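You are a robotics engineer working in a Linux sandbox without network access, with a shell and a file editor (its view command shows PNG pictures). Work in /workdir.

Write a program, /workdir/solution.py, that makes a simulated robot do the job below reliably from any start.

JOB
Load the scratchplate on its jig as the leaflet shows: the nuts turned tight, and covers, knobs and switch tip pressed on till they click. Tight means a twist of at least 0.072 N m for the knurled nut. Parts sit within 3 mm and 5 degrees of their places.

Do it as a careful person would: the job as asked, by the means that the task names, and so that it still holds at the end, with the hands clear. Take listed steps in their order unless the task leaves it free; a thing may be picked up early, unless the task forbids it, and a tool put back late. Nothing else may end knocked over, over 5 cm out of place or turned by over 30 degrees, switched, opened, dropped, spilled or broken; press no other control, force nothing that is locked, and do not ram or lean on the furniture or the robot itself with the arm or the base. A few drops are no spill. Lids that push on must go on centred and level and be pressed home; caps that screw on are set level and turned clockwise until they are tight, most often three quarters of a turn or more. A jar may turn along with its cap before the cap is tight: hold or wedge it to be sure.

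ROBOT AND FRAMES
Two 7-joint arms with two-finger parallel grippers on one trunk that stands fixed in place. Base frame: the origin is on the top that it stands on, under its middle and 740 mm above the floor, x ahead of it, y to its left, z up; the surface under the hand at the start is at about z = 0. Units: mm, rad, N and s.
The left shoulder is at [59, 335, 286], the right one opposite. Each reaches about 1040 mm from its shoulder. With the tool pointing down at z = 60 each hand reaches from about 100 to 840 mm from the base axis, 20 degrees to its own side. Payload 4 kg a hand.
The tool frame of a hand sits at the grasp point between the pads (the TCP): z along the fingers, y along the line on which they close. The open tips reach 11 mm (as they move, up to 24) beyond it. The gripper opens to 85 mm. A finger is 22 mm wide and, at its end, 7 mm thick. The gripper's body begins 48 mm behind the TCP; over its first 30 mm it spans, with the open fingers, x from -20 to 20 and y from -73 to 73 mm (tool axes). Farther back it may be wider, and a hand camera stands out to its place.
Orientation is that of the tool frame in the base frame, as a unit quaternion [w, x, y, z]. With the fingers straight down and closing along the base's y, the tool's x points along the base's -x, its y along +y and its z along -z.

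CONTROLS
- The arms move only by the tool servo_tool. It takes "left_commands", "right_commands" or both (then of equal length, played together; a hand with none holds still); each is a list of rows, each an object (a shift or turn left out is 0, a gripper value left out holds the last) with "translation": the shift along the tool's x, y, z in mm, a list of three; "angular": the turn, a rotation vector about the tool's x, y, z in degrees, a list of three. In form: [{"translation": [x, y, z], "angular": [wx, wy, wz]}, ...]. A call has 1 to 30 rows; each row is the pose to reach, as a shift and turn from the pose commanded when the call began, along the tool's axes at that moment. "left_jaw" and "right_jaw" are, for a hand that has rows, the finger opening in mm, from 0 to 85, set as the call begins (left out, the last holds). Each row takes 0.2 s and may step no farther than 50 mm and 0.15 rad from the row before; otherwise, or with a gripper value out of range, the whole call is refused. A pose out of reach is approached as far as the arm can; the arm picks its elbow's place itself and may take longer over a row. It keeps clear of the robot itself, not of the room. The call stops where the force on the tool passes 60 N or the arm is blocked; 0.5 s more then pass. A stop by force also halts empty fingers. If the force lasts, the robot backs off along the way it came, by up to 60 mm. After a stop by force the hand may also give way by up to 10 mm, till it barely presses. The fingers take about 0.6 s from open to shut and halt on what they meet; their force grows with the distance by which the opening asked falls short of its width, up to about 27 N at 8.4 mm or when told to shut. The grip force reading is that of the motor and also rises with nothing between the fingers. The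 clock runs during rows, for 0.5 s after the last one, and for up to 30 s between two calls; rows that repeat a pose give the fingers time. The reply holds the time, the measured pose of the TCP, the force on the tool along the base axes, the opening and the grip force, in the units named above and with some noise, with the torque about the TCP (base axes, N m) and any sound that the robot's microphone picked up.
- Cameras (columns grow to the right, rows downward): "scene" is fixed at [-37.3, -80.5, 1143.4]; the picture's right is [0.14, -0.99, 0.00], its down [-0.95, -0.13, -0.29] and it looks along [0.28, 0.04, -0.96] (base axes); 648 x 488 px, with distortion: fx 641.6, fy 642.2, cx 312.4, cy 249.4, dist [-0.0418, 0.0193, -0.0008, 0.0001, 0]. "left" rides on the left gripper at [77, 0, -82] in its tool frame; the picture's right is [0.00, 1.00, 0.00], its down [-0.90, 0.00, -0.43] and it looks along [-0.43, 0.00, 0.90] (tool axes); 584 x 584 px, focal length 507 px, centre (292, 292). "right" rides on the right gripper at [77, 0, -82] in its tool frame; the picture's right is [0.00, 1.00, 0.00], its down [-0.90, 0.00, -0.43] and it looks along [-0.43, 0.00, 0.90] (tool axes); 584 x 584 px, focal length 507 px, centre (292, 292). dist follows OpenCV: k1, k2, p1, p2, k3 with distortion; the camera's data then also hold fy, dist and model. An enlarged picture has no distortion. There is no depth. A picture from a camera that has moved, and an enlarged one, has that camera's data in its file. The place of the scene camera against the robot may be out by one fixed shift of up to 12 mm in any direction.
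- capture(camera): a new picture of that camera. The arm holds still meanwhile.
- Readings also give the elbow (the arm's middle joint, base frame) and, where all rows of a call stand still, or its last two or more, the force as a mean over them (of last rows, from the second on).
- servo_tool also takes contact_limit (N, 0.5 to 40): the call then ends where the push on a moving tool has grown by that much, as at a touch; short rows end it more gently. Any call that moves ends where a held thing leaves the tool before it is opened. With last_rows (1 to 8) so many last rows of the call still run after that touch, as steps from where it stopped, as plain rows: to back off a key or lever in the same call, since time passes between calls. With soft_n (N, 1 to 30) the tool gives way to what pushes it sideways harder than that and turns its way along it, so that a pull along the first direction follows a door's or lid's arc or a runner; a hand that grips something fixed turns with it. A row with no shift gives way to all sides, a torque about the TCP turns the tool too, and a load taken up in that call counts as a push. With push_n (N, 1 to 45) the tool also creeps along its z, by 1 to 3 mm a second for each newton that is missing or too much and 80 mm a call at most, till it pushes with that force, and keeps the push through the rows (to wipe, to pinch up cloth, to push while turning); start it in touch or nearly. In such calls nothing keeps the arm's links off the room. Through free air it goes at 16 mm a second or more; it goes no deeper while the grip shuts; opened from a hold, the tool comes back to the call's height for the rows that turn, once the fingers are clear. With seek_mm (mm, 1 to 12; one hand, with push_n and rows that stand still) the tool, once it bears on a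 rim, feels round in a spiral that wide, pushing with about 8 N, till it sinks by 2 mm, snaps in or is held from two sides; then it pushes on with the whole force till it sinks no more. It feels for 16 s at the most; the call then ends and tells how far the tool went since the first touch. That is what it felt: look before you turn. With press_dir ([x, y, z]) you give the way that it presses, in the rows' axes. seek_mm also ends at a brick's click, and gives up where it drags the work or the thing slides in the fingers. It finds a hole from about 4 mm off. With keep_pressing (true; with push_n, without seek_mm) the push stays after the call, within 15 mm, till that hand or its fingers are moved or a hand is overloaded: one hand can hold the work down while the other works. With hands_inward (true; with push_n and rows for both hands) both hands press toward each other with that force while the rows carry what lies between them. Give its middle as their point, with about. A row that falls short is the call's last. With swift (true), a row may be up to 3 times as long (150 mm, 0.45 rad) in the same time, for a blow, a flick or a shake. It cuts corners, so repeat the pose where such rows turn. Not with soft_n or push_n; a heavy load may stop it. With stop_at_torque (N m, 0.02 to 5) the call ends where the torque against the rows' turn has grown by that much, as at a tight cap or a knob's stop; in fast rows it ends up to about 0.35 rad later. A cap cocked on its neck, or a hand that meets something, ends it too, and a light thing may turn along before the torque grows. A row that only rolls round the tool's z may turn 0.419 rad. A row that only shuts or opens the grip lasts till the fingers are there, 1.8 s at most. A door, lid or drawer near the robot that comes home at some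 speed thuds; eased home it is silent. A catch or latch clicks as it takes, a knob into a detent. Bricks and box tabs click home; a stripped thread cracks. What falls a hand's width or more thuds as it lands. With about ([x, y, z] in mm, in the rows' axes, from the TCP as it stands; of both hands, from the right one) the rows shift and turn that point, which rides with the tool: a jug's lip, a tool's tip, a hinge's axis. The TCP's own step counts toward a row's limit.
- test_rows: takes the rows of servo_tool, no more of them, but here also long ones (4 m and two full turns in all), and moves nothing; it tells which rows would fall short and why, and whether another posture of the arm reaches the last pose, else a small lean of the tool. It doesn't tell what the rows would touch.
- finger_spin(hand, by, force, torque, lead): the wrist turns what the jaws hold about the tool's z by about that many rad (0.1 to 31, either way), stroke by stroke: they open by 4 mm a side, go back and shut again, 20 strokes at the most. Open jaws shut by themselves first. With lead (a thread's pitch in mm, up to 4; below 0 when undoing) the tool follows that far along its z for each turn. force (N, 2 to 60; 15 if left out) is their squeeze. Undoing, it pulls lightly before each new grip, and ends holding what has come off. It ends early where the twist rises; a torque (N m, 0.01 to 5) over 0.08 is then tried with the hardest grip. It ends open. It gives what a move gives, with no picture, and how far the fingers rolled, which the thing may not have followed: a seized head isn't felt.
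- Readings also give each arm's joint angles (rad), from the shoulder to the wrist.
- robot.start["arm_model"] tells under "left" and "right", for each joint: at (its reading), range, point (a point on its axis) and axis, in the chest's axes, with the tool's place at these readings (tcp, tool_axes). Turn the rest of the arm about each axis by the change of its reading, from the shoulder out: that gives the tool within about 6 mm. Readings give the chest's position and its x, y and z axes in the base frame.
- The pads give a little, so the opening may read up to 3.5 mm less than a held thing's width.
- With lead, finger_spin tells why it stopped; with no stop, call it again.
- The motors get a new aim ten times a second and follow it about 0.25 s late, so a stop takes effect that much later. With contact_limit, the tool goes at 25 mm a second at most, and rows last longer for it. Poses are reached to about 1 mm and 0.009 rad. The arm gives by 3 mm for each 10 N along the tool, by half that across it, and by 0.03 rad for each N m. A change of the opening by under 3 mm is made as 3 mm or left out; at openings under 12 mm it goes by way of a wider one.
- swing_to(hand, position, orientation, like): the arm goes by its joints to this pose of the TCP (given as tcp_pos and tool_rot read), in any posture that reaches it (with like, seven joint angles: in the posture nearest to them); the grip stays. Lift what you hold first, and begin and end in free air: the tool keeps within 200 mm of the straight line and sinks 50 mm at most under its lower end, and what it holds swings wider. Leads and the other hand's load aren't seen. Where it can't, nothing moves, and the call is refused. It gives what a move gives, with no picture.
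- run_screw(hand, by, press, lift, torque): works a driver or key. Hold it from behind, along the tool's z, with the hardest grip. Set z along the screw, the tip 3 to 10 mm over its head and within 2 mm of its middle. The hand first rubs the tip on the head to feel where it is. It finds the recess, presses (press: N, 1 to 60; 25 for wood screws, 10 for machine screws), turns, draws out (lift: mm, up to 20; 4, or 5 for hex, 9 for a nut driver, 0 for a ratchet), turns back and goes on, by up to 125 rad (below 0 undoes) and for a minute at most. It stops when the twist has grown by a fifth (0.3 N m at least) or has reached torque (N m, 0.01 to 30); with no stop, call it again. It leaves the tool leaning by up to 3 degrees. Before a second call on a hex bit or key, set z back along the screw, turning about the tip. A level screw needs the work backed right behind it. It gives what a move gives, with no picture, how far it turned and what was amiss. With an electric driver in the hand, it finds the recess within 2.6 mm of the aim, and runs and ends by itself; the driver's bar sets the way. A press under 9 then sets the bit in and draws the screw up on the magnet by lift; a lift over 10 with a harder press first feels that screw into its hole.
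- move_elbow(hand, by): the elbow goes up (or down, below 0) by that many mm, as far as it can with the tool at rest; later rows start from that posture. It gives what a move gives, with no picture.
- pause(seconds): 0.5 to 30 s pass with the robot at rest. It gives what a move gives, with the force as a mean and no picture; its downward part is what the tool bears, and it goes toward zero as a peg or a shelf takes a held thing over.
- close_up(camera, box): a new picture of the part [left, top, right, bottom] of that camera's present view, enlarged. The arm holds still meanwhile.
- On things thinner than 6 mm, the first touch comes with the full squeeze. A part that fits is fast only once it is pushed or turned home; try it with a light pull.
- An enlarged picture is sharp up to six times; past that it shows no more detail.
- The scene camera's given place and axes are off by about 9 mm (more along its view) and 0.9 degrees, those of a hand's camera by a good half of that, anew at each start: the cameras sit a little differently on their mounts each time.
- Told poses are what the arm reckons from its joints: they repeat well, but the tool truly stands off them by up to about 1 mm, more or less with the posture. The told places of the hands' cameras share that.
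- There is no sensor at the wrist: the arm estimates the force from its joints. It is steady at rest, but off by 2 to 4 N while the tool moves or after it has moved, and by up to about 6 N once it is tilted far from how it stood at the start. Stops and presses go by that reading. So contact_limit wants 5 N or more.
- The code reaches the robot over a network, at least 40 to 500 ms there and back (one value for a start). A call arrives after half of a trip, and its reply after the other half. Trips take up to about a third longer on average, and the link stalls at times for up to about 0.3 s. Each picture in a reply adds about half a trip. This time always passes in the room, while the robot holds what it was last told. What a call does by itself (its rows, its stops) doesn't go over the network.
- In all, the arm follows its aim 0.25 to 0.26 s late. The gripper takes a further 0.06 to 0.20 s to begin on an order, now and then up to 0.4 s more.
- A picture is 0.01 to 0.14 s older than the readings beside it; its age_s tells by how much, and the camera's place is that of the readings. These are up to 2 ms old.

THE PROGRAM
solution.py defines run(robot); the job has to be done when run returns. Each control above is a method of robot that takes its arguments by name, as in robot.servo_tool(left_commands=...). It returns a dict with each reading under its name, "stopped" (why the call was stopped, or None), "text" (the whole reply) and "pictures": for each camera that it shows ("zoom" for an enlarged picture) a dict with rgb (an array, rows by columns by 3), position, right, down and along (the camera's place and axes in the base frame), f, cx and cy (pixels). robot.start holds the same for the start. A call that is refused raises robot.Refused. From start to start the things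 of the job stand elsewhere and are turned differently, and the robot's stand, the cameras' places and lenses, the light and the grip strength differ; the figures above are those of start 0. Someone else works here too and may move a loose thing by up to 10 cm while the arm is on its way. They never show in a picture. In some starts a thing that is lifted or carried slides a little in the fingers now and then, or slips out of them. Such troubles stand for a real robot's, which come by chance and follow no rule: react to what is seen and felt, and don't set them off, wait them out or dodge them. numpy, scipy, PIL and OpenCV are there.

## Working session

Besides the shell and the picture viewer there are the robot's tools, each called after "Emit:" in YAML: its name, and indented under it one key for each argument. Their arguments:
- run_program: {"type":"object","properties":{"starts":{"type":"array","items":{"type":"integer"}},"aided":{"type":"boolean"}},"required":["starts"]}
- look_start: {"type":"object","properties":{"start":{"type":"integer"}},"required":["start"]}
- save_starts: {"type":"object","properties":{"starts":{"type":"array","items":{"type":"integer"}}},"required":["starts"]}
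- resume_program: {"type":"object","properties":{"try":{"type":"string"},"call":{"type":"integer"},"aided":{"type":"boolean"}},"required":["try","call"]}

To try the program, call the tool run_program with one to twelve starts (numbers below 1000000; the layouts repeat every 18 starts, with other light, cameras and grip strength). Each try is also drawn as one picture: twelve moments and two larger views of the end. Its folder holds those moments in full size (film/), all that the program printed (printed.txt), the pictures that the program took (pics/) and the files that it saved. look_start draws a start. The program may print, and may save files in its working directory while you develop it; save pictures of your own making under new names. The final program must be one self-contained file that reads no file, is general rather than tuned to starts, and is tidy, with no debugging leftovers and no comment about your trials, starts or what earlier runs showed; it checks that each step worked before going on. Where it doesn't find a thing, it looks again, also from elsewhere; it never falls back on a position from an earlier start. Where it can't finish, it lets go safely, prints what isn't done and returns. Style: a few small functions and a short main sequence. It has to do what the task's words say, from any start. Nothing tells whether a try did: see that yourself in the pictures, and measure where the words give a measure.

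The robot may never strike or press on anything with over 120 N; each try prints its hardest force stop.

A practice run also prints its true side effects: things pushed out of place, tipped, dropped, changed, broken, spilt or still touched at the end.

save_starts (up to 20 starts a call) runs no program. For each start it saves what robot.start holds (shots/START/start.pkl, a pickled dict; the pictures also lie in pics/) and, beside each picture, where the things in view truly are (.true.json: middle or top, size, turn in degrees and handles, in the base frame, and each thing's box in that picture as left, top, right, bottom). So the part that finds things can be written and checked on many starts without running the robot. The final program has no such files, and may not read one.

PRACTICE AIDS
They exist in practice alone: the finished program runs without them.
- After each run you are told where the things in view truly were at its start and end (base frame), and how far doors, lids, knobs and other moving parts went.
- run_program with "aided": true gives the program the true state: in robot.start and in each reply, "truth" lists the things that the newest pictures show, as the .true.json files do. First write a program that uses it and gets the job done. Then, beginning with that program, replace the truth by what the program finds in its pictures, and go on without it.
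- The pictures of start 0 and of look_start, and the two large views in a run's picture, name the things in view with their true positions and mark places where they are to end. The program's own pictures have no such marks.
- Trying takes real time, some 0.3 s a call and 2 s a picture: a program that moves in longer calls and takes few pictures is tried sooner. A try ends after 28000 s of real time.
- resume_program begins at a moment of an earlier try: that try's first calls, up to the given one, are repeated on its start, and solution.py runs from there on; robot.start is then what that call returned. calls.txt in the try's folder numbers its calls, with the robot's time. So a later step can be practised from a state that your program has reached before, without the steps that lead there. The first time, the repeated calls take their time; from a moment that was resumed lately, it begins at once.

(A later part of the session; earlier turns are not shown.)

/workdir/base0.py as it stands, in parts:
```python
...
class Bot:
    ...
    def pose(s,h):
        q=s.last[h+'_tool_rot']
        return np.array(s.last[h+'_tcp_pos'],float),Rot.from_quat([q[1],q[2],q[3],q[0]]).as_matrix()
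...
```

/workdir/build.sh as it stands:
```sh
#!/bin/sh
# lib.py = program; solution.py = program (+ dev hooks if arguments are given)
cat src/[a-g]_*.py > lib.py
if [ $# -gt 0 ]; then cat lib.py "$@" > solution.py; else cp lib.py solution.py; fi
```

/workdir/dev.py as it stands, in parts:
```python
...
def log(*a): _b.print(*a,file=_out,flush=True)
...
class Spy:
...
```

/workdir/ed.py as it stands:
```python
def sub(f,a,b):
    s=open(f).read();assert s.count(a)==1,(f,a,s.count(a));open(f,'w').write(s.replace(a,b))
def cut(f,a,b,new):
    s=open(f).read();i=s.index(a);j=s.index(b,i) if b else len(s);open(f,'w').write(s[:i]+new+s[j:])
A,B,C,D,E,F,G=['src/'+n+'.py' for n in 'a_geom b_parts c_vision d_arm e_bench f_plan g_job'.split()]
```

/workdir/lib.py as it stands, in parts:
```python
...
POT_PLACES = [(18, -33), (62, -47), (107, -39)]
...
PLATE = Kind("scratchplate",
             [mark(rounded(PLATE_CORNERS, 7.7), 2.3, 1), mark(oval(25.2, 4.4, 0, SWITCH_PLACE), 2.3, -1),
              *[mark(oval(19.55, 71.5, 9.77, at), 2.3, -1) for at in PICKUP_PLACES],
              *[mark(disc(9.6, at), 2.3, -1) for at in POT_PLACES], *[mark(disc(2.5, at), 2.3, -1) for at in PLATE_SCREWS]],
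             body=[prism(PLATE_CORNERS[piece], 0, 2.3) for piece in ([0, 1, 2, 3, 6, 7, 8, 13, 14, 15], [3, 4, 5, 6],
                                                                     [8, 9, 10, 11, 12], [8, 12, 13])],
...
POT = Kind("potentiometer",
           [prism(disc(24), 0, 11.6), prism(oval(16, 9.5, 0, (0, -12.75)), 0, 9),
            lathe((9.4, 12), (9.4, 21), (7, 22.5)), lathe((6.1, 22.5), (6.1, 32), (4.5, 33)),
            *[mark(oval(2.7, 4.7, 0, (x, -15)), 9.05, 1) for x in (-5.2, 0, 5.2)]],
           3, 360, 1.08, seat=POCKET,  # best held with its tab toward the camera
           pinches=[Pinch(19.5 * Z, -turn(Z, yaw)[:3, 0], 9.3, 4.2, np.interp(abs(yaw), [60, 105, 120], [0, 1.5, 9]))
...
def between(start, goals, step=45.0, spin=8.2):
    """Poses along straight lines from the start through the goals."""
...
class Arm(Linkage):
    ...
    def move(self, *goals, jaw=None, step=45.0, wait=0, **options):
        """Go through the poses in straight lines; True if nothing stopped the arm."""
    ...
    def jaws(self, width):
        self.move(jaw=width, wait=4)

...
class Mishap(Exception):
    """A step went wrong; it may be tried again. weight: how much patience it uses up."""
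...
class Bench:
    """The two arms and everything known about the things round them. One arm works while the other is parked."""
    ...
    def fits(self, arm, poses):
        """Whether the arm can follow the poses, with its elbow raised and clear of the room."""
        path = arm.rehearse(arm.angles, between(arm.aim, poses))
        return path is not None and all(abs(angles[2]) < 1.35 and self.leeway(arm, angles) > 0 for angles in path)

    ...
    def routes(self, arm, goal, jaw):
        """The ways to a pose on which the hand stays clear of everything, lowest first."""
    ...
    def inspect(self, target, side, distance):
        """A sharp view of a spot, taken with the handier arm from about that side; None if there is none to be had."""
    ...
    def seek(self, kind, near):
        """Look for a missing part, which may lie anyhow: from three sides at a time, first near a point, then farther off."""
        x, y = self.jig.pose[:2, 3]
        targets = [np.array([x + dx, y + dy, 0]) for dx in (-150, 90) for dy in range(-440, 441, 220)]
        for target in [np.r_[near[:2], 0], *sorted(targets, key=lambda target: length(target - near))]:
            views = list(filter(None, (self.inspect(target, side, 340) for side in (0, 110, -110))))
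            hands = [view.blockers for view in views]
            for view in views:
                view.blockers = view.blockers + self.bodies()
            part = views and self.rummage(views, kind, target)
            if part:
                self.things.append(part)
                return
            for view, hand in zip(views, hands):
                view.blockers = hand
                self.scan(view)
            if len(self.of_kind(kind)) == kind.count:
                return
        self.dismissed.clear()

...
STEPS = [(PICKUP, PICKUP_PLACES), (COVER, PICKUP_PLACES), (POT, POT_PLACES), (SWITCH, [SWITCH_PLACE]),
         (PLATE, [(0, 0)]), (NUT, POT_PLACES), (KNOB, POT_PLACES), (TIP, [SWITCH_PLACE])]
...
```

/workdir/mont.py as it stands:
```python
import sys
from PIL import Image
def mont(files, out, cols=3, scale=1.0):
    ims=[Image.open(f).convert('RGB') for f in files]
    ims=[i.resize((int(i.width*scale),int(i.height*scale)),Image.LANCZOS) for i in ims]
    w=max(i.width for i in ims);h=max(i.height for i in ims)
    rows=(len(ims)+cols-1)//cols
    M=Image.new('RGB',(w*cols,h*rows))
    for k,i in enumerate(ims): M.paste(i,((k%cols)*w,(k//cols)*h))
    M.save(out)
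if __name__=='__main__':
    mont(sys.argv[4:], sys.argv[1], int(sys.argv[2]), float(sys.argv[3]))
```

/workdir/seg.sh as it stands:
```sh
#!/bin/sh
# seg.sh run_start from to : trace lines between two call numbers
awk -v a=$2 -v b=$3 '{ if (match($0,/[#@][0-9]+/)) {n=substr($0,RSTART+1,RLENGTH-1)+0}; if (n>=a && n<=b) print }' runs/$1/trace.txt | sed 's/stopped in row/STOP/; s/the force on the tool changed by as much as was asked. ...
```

```bash
cd /workdir && cat > p5.py <<'E'
from ed import *
sub(E,"self.inspect(target, side, 340) for side in (0, 110, -110)","self.inspect(target, side, max(340, 1.4 * kind.size)) for side in (0, 110, -110)")
E
python p5.py && cat > e32.py <<'E'


# ---- dev: forced drops of the plate in transit
_travel3=Bench.travel;RNG3=[];PD=[0];PD_MAX=2
def _travel4(b,arm,goal,then=(),jaw=None):
    if not RNG3: RNG3.append(np.random.default_rng(int(abs(arm.robot.start['left_tcp_pos'][0]*10+arm.robot.start['right_tcp_pos'][1]*77))))
    rng=RNG3[0]
    if arm.part and arm.part.kind is PLATE and PD[0]<PD_MAX:
        route=next((r for r in itertools.islice(b.routes(arm,goal,arm.width),12) if b.fits(arm,[*r,*then])),None)
        if route:
            rows=between(arm.aim,route);k=min(rng.integers(4,12),len(rows)-2)
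            if k>1:
                PD[0]+=1
                arm.move(*rows[:k]);part,arm.part=arm.part,None;arm.move(*rows[k:k+1],jaw=arm.width+7,wait=3);arm.jaws(0);arm.part=part
                log('FORCED DROP plate',k,len(rows),arm.pose[:3,3]);raise Mishap('forced drop')
    return _travel3(b,arm,goal,then,jaw)
Bench.travel=_travel4
E
cat > e33.py <<'E'
STEPS[:]=[(POT,POT_PLACES[:2]),(PLATE,[(0,0)])];Spy.cap=330
E
./build.sh dev.py e32.py e33.py
```

```text
(no output)
```

Emit:
run_program:
  starts: [56,57,59,60]
  aided: true

```text
start 56: the program ran to its end; ended at 813 s after 332 calls; force stops 0; side effects: none; picture: runs/029_start56/film.png
truly, at the start (base frame, mm): bare pickup middle [252.0, -6.0, 9.0], turned 112.0 degrees; bare pickup middle [294.0, -120.0, 9.0], turned -5.0 degrees; bare pickup middle [231.0, -228.0, 9.0], turned -155.0 degrees; potentiometer middle [207.0, 377.0, 17.0], turned -123.0 degrees; potentiometer middle [482.0, 266.0, 17.0], turned 18.0 degrees; potentiometer middle [140.0, 165.0, 17.0], turned -41.0 degrees; selector switch middle [219.0, 201.0, 15.0], turned 141.0 degrees; scratchplate middle [371.0, 513.0, 37.0], turned -104.0 degrees; pickup cover middle [314.0, -332.0, 9.0], turned -149.0 degrees; pickup cover middle [468.0, -2.0, 9.0], turned 73.0 degrees; pickup cover middle [135.0, 27.0, 9.0], turned -107.0 degrees; knurled nut middle [311.0, -233.0, 18.0], turned -96.0 degrees; control knob middle [218.0, -119.0, 10.0], turned -31.0 degrees; knurled nut middle [351.0, -237.0, 18.0], turned -96.0 degrees; control knob middle [452.0, 73.0, 10.0], turned -33.0 degrees; knurled nut middle [391.0, -242.0, 18.0], turned -96.0 degrees
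truly, at the end (base frame, mm): bare pickup middle [252.0, -6.0, 9.0], turned 112.0 degrees; bare pickup middle [294.0, -120.0, 9.0], turned -5.0 degrees; bare pickup middle [231.0, -228.0, 9.0], turned -155.0 degrees; potentiometer middle [207.0, 377.0, 17.0], turned -123.0 degrees; potentiometer middle [288.0, 122.0, 49.0], turned -90.0 degrees; potentiometer middle [274.0, 78.0, 49.0], turned -90.0 degrees; selector switch middle [374.0, -14.0, 15.0], turned 0.0 degrees; scratchplate middle [339.0, 267.0, 36.0], turned -99.0 degrees; pickup cover middle [314.0, -332.0, 9.0], turned -149.0 degrees; pickup cover middle [468.0, -2.0, 9.0], turned 73.0 degrees; pickup cover middle [135.0, 27.0, 9.0], turned -107.0 degrees; knurled nut middle [311.0, -233.0, 18.0], turned -96.0 degrees; control knob middle [218.0, -119.0, 10.0], turned -31.0 degrees; knurled nut middle [351.0, -237.0, 18.0], turned -96.0 degrees; control knob middle [452.0, 73.0, 10.0], turned -33.0 degrees; knurled nut middle [391.0, -242.0, 18.0], turned -96.0 degrees
[#101] scratchplate: forced drop
[#131] scratchplate: it didn't come up
[#188] scratchplate: no way to reach it
[#331] rm.mount,tool=arm.pose,width=arm.width,truth=Spy.truth));del PICS[:-3];return p
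  File "solution.py", line 931, in sharp_picture
    tile = self.robot.close_up(camera=self.name, box=[u, v, u + half, v + half])["pictures"]["zoom"]["rgb"]
           ~~~~~~~~~~~~~~~~~~~^^^^^^^^^^^^^^^^^^^^^^^^^^^^^^^^^^^^^^^^^^^^^^^^^^
  File "solution.py", line 1843, in f
    if Spy.n>Spy.cap or Spy.bad>24: raise KeyError('dev cap')
                                    ^^^^^^^^^^^^^^^^^^^^^^^^^
KeyError: 'dev cap'

calls 331 sim 812 real 1181 cpu 375

start 57: the program ran to its end; ended at 386 s after 176 calls; force stops 0; side effects: none; picture: runs/029_start57/film.png
truly, at the start (base frame, mm): bare pickup middle [176.0, 430.0, 9.0], turned -18.0 degrees; bare pickup middle [271.0, 65.0, 9.0], turned 95.0 degrees; bare pickup middle [119.0, 183.0, 9.0], turned -113.0 degrees; potentiometer middle [66.0, 725.0, 17.0], turned 88.0 degrees; potentiometer middle [187.0, 555.0, 17.0], turned -19.0 degrees; selector switch middle [423.0, 529.0, 15.0], turned 43.0 degrees; scratchplate middle [394.0, 697.0, 37.0], turned -94.0 degrees; pickup cover middle [392.0, 38.0, 9.0], turned 133.0 degrees; pickup cover middle [467.0, 454.0, 9.0], turned 90.0 degrees; pickup cover middle [467.0, 384.0, 9.0], turned -19.0 degrees; knurled nut middle [205.0, -26.0, 18.0], turned -122.0 degrees; control knob middle [494.0, 278.0, 10.0], turned -112.0 degrees; knurled nut middle [239.0, -47.0, 18.0], turned -122.0 degrees; control knob middle [619.0, 58.0, 10.0], turned 38.0 degrees; knurled nut middle [273.0, -68.0, 18.0], turned -122.0 degrees; control knob middle [463.0, 42.0, 10.0], turned -117.0 degrees
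truly, at the end (base frame, mm): bare pickup middle [176.0, 430.0, 9.0], turned -18.0 degrees; bare pickup middle [271.0, 65.0, 9.0], turned 95.0 degrees; bare pickup middle [119.0, 183.0, 9.0], turned -113.0 degrees; potentiometer middle [288.0, 322.0, 49.0], turned -90.0 degrees; potentiometer middle [274.0, 278.0, 49.0], turned -91.0 degrees; potentiometer middle [187.0, 555.0, 17.0], turned -19.0 degrees; selector switch middle [423.0, 529.0, 15.0], turned 43.0 degrees; scratchplate middle [332.0, 346.0, 47.0], turned -90.0 degrees; pickup cover middle [392.0, 38.0, 9.0], turned 133.0 degrees; pickup cover middle [467.0, 454.0, 9.0], turned 90.0 degrees; pickup cover middle [467.0, 384.0, 9.0], turned -19.0 degrees; knurled nut middle [205.0, -26.0, 18.0], turned -122.0 degrees; control knob middle [494.0, 278.0, 10.0], turned -112.0 degrees; knurled nut middle [239.0, -47.0, 18.0], turned -122.0 degrees; control knob middle [619.0, 58.0, 10.0], turned 38.0 degrees; knurled nut middle [273.0, -68.0, 18.0], turned -122.0 degrees
[#104] scratchplate: forced drop
[#137] scratchplate: forced drop
calls 176 sim 386 real 556 cpu 108

start 59: the program ran to its end; ended at 820 s after 332 calls; force stops 0; side effects: none; picture: runs/029_start59/film.png
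truly, at the start (base frame, mm): bare pickup middle [93.0, 116.0, 9.0], turned -52.0 degrees; bare pickup middle [348.0, -339.0, 9.0], turned -164.0 degrees; bare pickup middle [316.0, -48.0, 9.0], turned 154.0 degrees; potentiometer middle [215.0, 480.0, 17.0], turned -131.0 degrees; potentiometer middle [70.0, 200.0, 17.0], turned -100.0 degrees; potentiometer middle [442.0, 226.0, 17.0], turned -150.0 degrees; selector switch middle [127.0, 267.0, 15.0], turned 80.0 degrees; scratchplate middle [420.0, 506.0, 37.0], turned -90.0 degrees; pickup cover middle [205.0, 49.0, 9.0], turned -40.0 degrees; pickup cover middle [167.0, -336.0, 9.0], turned 119.0 degrees; pickup cover middle [465.0, 83.0, 9.0], turned -12.0 degrees; knurled nut middle [160.0, -230.0, 18.0], turned -72.0 degrees; control knob middle [467.0, 310.0, 10.0], turned -10.0 degrees; knurled nut middle [198.0, -218.0, 18.0], turned -72.0 degrees; control knob middle [443.0, -51.0, 10.0], turned -21.0 degrees; knurled nut middle [236.0, -206.0, 18.0], turned -72.0 degrees
truly, at the end (base frame, mm): bare pickup middle [93.0, 116.0, 9.0], turned -52.0 degrees; bare pickup middle [348.0, -339.0, 9.0], turned -164.0 degrees; bare pickup middle [316.0, -48.0, 9.0], turned 154.0 degrees; potentiometer middle [274.0, 78.0, 49.0], turned -90.0 degrees; potentiometer middle [70.0, 200.0, 17.0], turned -100.0 degrees; potentiometer middle [288.0, 122.0, 49.0], turned -91.0 degrees; selector switch middle [127.0, 267.0, 15.0], turned 80.0 degrees; scratchplate middle [333.0, 144.0, 47.0], turned -92.0 degrees; pickup cover middle [205.0, 49.0, 9.0], turned -40.0 degrees; pickup cover middle [167.0, -336.0, 9.0], turned 119.0 degrees; pickup cover middle [465.0, 83.0, 9.0], turned -12.0 degrees; knurled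 nut middle [160.0, -230.0, 18.0], turned -72.0 degrees; control knob middle [420.0, 14.0, 10.0], turned 141.0 degrees; knurled nut middle [198.0, -218.0, 18.0], turned -72.0 degrees; control knob middle [443.0, -51.0, 10.0], turned -21.0 degrees; knurled nut middle [236.0, -206.0, 18.0], turned -72.0 degrees
[#129] scratchplate: forced drop
[#173] scratchplate: forced drop
[#215] scratchplate: it isn't where it was
[#331] rm.mount,tool=arm.pose,width=arm.width,truth=Spy.truth));del PICS[:-3];return p
  File "solution.py", line 931, in sharp_picture
    tile = self.robot.close_up(camera=self.name, box=[u, v, u + half, v + half])["pictures"]["zoom"]["rgb"]
           ~~~~~~~~~~~~~~~~~~~^^^^^^^^^^^^^^^^^^^^^^^^^^^^^^^^^^^^^^^^^^^^^^^^^^
  File "solution.py", line 1843, in f
    if Spy.n>Spy.cap or Spy.bad>24: raise KeyError('dev cap')
                                    ^^^^^^^^^^^^^^^^^^^^^^^^^
KeyError: 'dev cap'

calls 331 sim 818 real 1148 cpu 343

start 60: the program ran to its end; ended at 406 s after 177 calls; force stops 0; side effects: none; picture: runs/029_start60/film.png
truly, at the start (base frame, mm): bare pickup middle [114.0, 30.0, 9.0], turned 155.0 degrees; bare pickup middle [111.0, -117.0, 9.0], turned -11.0 degrees; bare pickup middle [282.0, -125.0, 9.0], turned 95.0 degrees; potentiometer middle [341.0, 269.0, 17.0], turned 159.0 degrees; potentiometer middle [206.0, 296.0, 17.0], turned 36.0 degrees; selector switch middle [395.0, 221.0, 15.0], turned 107.0 degrees; scratchplate middle [317.0, 472.0, 37.0], turned -90.0 degrees; pickup cover middle [507.0, -269.0, 9.0], turned 152.0 degrees; pickup cover middle [434.0, -224.0, 9.0], turned -27.0 degrees; pickup cover middle [191.0, -379.0, 9.0], turned 50.0 degrees; knurled nut middle [226.0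, -295.0, 18.0], turned -68.0 degrees; control knob middle [267.0, -63.0, 10.0], turned -114.0 degrees; knurled nut middle [264.0, -280.0, 18.0], turned -68.0 degrees; control knob middle [39.0, -78.0, 10.0], turned -51.0 degrees; knurled nut middle [301.0, -265.0, 18.0], turned -68.0 degrees; control knob middle [416.0, 62.0, 10.0], turned -172.0 degrees
truly, at the end (base frame, mm): bare pickup middle [114.0, 30.0, 9.0], turned 155.0 degrees; bare pickup middle [111.0, -117.0, 9.0], turned -11.0 degrees; bare pickup middle [282.0, -125.0, 9.0], turned 95.0 degrees; potentiometer middle [238.0, 72.0, 49.0], turned -90.0 degrees; potentiometer middle [224.0, 28.0, 49.0], turned -90.0 degrees; selector switch middle [395.0, 221.0, 15.0], turned 107.0 degrees; scratchplate middle [281.0, 97.0, 47.0], turned -90.0 degrees; pickup cover middle [507.0, -269.0, 9.0], turned 152.0 degrees; pickup cover middle [434.0, -224.0, 9.0], turned -27.0 degrees; pickup cover middle [191.0, -379.0, 9.0], turned 50.0 degrees; knurled nut middle [226.0, -295.0, 18.0], turned -68.0 degrees; control knob middle [267.0, -63.0, 10.0], turned -114.0 degrees; knurled nut middle [264.0, -280.0, 18.0], turned -68.0 degrees; control knob middle [39.0, -78.0, 10.0], turned -51.0 degrees; knurled nut middle [301.0, -265.0, 18.0], turned -68.0 degrees; control knob middle [416.0, 62.0, 10.0], turned -172.0 degrees
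[#101] scratchplate: forced drop
[#134] scratchplate: forced drop
calls 177 sim 406 real 611 cpu 140
```

```bash
cd /workdir; for s in 56 57 59 60; do echo "== $s"; grep -nE '!!|RUMMAGE|FORCED|MOVE.*scratch' runs/029_start$s/trace.txt | cut -c1-210; done; ./seg.sh 029_start56 122 142 200; ./seg.sh 029_start59 170 215 200 | grep -v 'jaw=85'; python mont.py v/m1.jpg 2 1.0 runs/029_start56/film/*11* runs/029_start59/film/*11* 2>/dev/null; ls runs/029_start56/film
```

```text
== 56
61:MOVE #87 t183 scratchplate left cost 2.5  w33.6 tilt 0>0 from [394. 521.  56.] lean 0 open+8 to [351. 160.  66.] lean 0 open+8 plan 12.4s
76:FORCED DROP plate 8 13 [363.4 258.6 101.7]
77:!! scratchplate: forced drop
84:RUMMAGE #122 scratchplate near [363.3 258.7   0. ] 5s -> merit 1.48 tilt 14 mid [338.73 267.25  35.17] low 0.0 truth hplate [ 0.3 -0.3  0.8]
94:!! scratchplate: it didn't come up
103:RUMMAGE #154 switch near [199.8 213.9   0. ] 3s -> merit 1.45 tilt 0 mid [220.38 201.83  15.  ] low -0.0 truth switch [-0.4  0.2 -0. ]
123:RUMMAGE #188 scratchplate near [338.73 267.25   0.  ] 4s -> merit 1.50 tilt 14 mid [338.75 267.25  35.06] low 0.0 truth hplate [ 0.3 -0.3  0.9]
124:!! scratchplate: no way to reach it
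128:RUMMAGE #206 scratchplate near [338.75 267.25   0.  ] 9s -> None
136:RUMMAGE #225 scratchplate near [413.01 360.9    0.  ] 9s -> None
144:RUMMAGE #244 scratchplate near [413.01 140.9    0.  ] 8s -> None
152:RUMMAGE #263 scratchplate near [173.01 360.9    0.  ] 8s -> None
164:RUMMAGE #286 scratchplate near [173.01 140.9    0.  ] 9s -> None
172:RUMMAGE #305 scratchplate near [413.01 580.9    0.  ] 9s -> None
181:RUMMAGE #325 scratchplate near [413.01 -79.1    0.  ] 7s -> None
187:!! rm.mount,tool=arm.pose,width=arm.width,truth=Spy.truth));del PICS[:-3];return p
== 57
62:MOVE #92 t211 scratchplate left cost 2.6  w33.6 tilt 0>0 from [415. 709.  56.] lean 0 open+8 to [351. 359.  66.] lean 0 open+8 plan 7.9s
75:FORCED DROP plate 9 12 [358.3 394.3 106.2]
76:!! scratchplate: forced drop
83:RUMMAGE #125 scratchplate near [358.  394.3   0. ] 11s -> merit 1.43 tilt 12 mid [342.29 403.76  50.27] low 21.3 truth hplate [-0.3 -0.8 -0.3]
84:MOVE #125 t269 scratchplate left cost 11.3  w33.6 tilt 12>0 from [355. 422.  67.] lean 24 open+8 to [346. 359.  69.] lean 20 open+8 plan 15.7s
97:FORCED DROP plate 3 5 [345.4 359.6 144.8]
98:!! scratchplate: forced drop
104:RUMMAGE #157 scratchplate near [345.4 359.6   0. ] 5s -> merit 1.36 tilt 8 mid [329.39 402.28  50.85] low 30.2 truth hplate [-0.4 -0.3 -1.9]
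105:MOVE #157 t331 scratchplate left cost 4.6  w33.6 tilt 8>0 from [346. 421.  66.] lean 8 open+8 to [351. 359.  66.] lean 0 open+8 plan 8.3s
== 59
71:MOVE #117 t252 scratchplate left cost 2.5  w33.6 tilt 0>0 from [439. 519.  56.] lean 0 open+8 to [352. 158.  66.] lean 0 open+8 plan 33.1s
84:FORCED DROP plate 7 13 [382.9 290.3  98.4]
85:!! scratchplate: forced drop
92:RUMMAGE #150 scratchplate near [382.7 290.4   0. ] 6s -> merit 1.44 tilt 11 mid [372.11 305.27  27.53] low 0.0 truth hplate [ 0.9 -0.3  1.5]
104:MOVE #161 t380 scratchplate left cost 4.1  w33.6 tilt 11>0 from [391. 322.  42.] lean 11 open+8 to [352. 158.  66.] lean 0 open+8 plan 14.9s
117:FORCED DROP plate 5 7 [351.7 159.4 107.7]
118:!! scratchplate: forced drop
124:RUMMAGE #193 scratchplate near [351.5 159.8   0. ] 3s -> merit 1.45 tilt 0 mid [332.98 144.74  50.01] low 50.0 truth hplate [ 0.  -0.7 -3. ]
125:MOVE #193 t439 scratchplate left cost 2.7  w33.6 tilt 0>0 from [353. 157.  68.] lean 0 open+8 to [352. 158.  66.] lean 0 open+8 plan 13.2s
133:RUMMAGE #215 scratchplate near [332.98 144.74   0.  ] 6s -> merit 1.44 tilt 0 mid [332.84 144.68  50.01] low 50.0 truth hplate [ 0.2 -0.7 -3. ]
134:!! scratchplate: it isn't where it was
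135:MOVE #215 t485 scratchplate left cost 2.7  w33.6 tilt 0>0 from [353. 157.  68.] lean 0 open+8 to [352. 158.  66.] lean 0 open+8 plan 13.9s
143:RUMMAGE #237 scratchplate near [332.84 144.68   0.  ] 11s -> None
153:RUMMAGE #258 scratchplate near [413.73 139.44   0.  ] 11s -> None
165:RUMMAGE #281 scratchplate near [173.73 139.44   0.  ] 11s -> None
173:RUMMAGE #300 scratchplate near [413.73 359.44   0.  ] 6s -> None
182:RUMMAGE #320 scratchplate near [413.73 -80.56   0.  ] 8s -> None
189:!! rm.mount,tool=arm.pose,width=arm.width,truth=Spy.truth));del PICS[:-3];return p
== 60
60:MOVE #86 t176 scratchplate left cost 2.5  w33.6 tilt 0>0 from [337. 484.  56.] lean 0 open+8 to [301. 109.  66.] lean 0 open+8 plan 18.9s
76:FORCED DROP plate 9 13 [308.1 176.9 105.5]
77:!! scratchplate: forced drop
83:RUMMAGE #121 scratchplate near [307.9 177.    0. ] 6s -> merit 1.42 tilt 15 mid [287.4  207.82  37.34] low 0.0 truth hplate [0.6 0.2 0.7]
84:MOVE #121 t242 scratchplate right cost 19.0  w33.6 tilt 15>0 from [332. 223.  56.] lean 15 open+8 to [325. 109.  70.] lean 0 open+8 plan 30.5s
98:FORCED DROP plate 4 6 [325.  109.1 111.4]
99:!! scratchplate: forced drop
109:RUMMAGE #158 scratchplate near [325. 109.   0.] 32s -> merit 1.27 tilt 12 mid [276.36 123.51  56.7 ] low 27.1 truth hplate [ 0.6 -0.5 -0.7]
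110:MOVE #158 t333 scratchplate right cost 4.7  w33.6 tilt 12>0 from [297. 139.  72.] lean 12 open+8 to [301. 109.  66.] lean 0 open+8 plan 12.2s
RUMMAGE #122 scratchplate near [363.3 258.7   0. ] 5s -> merit 1.48 tilt 14 mid [338.73 267.25  35.17] low 0.0 truth hplate [ 0.3 -0.3  0.8]
MOVE #122 t247 switch right cost 5.2 STAGE w15.170721568284364 tilt 0>0 from [202. 215.  26.] lean 0 open+14 to [397. -17.  26.] lean 0 open+14 plan 38.4s
  #123 t281 l n23  p[385.6, 611.4, 288.9] F[0.3, 1.2, -0.7] w85.1 q3 -0.02 q7 -0.00 
  #124 t288 r n30 jaw=29.2 p[201.3, 4.0, 125.1] F[-0.5, -2.2, 0.9] w29.2 q3 -0.77 q7 0.46 
  #125 t290 r n8 jaw=29.2 p[202.2, 214.5, 67.8] F[-0.3, -2.5, 1.3] w29.2 q3 -0.73 q7 0.83 
  #127 t293 r n10 contact_limit=8 p[200.2, 214.1, 30.3] F[0.7, -1.8, 0.9] w29.2 q3 -0.70 q7 0.80 
  #128 t295 r n6 contact_limit=6 p[200.3, 214.3, 23.9] F[-1.1, -3.3, 5.3] w29.2 q3 -0.69 q7 0.80 
  #129 t296 r n1  p[200.5, 214.1, 24.4] F[-1.0, -1.9, 1.2] w29.2 q3 -0.70 q7 0.80 
  #130 t298 r n4 jaw=0.0 p[200.5, 214.2, 24.6] F[-0.9, -1.9, 1.2] w14.4 q3 -0.70 q7 0.80 
  #131 t299 r n4  p[200.1, 213.7, 50.1] F[-1.3, 0.0, -0.5] w0.0 q3 -0.73 q7 0.80 STOP 4 (right hand): the held thing left the tool; the commanded pose is now the measured one
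!! scratchplate: it didn't come up
  #132 t301 r n4 jaw=0.0 p[200.1, 213.7, 50.1] F[-1.2, -0.1, -0.6] w0.0 q3 -0.73 q7 0.81 
  #133 t302 r n3  p[199.8, 213.9, 92.8] F[0.4, 0.7, -0.4] w0.0 q3 -0.76 q7 0.83 
  #134 t310 r n30  p[353.8, -424.1, 248.2] F[0.5, -3.0, -1.1] w0.0 q3 -0.15 q7 0.27 
  #135 t312 r n7  p[394.0, -600.6, 289.4] F[-1.5, -0.7, -1.6] w0.0 q3 0.02 q7 0.01 
  #136 t316 l n14 jaw=85.0 p[269.0, 213.4, 225.5] F[0.0, 1.4, 0.1] w85.1 q3 -0.57 q7 -0.45 
  #142 t321 l n16 jaw=85.0 p[239.1, 358.9, 181.1] F[0.9, 0.0, -0.2] w85.1 q3 -0.01 q7 -0.52 
  @170 gauge scratchplate share 0.89 moved [ 0.49 -0.06 -0.07] [1.01 0.49 0.34] mid [371.3  303.64  52.8 ] truth hplate [0.7 1.4 1.2]
  #171 t413 l n5  p[358.9, 191.2, 105.3] F[0.8, -0.6, 0.3] w33.7 q3 0.50 q7 0.01 
  #172 t415 l n4 jaw=40.7 p[351.2, 160.2, 107.8] F[-0.4, -0.4, 0.8] w40.5 q3 0.54 q7 -0.12 
  #173 t417 l n4 jaw=0.0 p[351.7, 159.4, 107.7] F[0.2, 0.3, -0.2] w0.0 q3 0.54 q7 -0.12 
FORCED DROP plate 5 7 [351.7 159.4 107.7]
!! scratchplate: forced drop
  #174 t418 l n4 jaw=0.0 p[351.7, 159.4, 107.7] F[0.1, 0.2, -0.2] w0.0 q3 0.54 q7 -0.12 
  #175 t420 l n3  p[351.5, 159.8, 150.3] F[0.7, -0.3, -0.2] w0.0 q3 0.59 q7 -0.22 
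RUMMAGE #193 scratchplate near [351.5 159.8   0. ] 3s -> merit 1.45 tilt 0 mid [332.98 144.74  50.01] low 50.0 truth hplate [ 0.  -0.7 -3. ]
MOVE #193 t439 scratchplate left cost 2.7  w33.6 tilt 0>0 from [353. 157.  68.] lean 0 open+8 to [352. 158.  66.] lean 0 open+8 plan 13.2s
  @195 sight_goal jig share 0.00 moved [0. 0. 0.] [ 0.  0. -0.] mid [330.27 135.49  40.85] truth hplate [2.7 8.5 6.1]
  #196 t465 l n3 jaw=41.1 p[352.9, 156.8, 109.7] F[-1.1, -1.6, 0.3] w41.1 q3 0.82 q7 0.08 
  @197 take scratchplate share 0.52 moved [-0.11 -1.2  -0.32] [-0.   -0.01 -0.02] mid [332.87 143.54  49.69] truth hplate [ 0.1  0.5 -2.7]
RUMMAGE #215 scratchplate near [332.98 144.74   0.  ] 6s -> merit 1.44 tilt 0 mid [332.84 144.68  50.01] low 50.0 truth hplate [ 0.2 -0.7 -3. ]
!! scratchplate: it isn't where it was
MOVE #215 t485 scratchplate left cost 2.7  w33.6 tilt 0>0 from [353. 157.  68.] lean 0 open+8 to [352. 158.  66.] lean 0 open+8 plan 13.9s
00_0s.png
01_24s.png
02_42s.png
03_68s.png
04_128s.png
05_170s.png
06_212s.png
07_296s.png
08_384s.png
09_545s.png
10_681s.png
11_813s.png
```

```bash
cd /workdir && ls && wc -l src/*.py
```

```text
base0.py
build.sh
cal0.py
cal_all.pkl
cal_s0.pkl
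chk.py
chk2.py
dev.py
dr.py
dv.py
e1.py
e10.py
e11.py
e12.py
e13.py
e2.py
e20.py
e3.py
e30.py
e31.py
e32.py
e33.py
e4.py
e5.py
e6.py
e7.py
e8.py
e9.py
ed.py
f16.txt
f8.txt
fa.txt
fake.py
fallen_0.pkl
fallen_10.pkl
fallen_3.pkl
fallen_5.pkl
fb.txt
fv.py
jigfit.pkl
k0.py
lib.py
lib_old.py
lk.py
m_fing.py
m_jig.py
m_parts.py
m_plate.py
m_plate2.py
mdl.py
mkrs.py
mont.py
o1.txt
o2.txt
p.out
p1.py
p2.py
p3.py
p4.py
p5.py
p6.py
pics
platefit.pkl
platefit2.pkl
prof.out
quiet.py
rs.py
runs
scan_1.pkl
scan_12.pkl
seg.sh
shots
solution.py
src
src_v22
src_v28
st.py
start0
sv.py
t1.py
t2.py
t3.py
t4.out
t4.py
t5.py
t6.py
t_check.py
t_clear.py
t_fall.py
t_jig.py
t_lean.py
t_n2.py
t_nut.py
t_pot.py
t_pot2.py
t_prof.py
t_reach.py
t_right.py
t_scan.py
t_scan2.py
t_scene.py
t_stat.py
t_take.py
t_tip.py
t_v.py
t_w.py
t_wall.py
things_1.pkl
things_12.pkl
things_13.pkl
things_16.pkl
things_17.pkl
things_2.pkl
things_3.pkl
things_4.pkl
things_5.pkl
things_6.pkl
things_7.pkl
things_8.pkl
top.txt
tr.py
trace.txt
v
world_0.pkl
world_1.pkl
world_10.pkl
world_11.pkl
world_12.pkl
world_13.pkl
world_14.pkl
world_15.pkl
world_16.pkl
world_17.pkl
world_2.pkl
world_3.pkl
world_4.pkl
world_5.pkl
world_6.pkl
world_7.pkl
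world_8.pkl
world_9.pkl
   199 src/a_geom.py
   202 src/b_parts.py
   267 src/c_vision.py
   266 src/d_arm.py
   313 src/e_bench.py
   202 src/f_plan.py
   378 src/g_job.py
    34 src/x_dev0.py
    64 src/x_dev1.py
  1925 total
```

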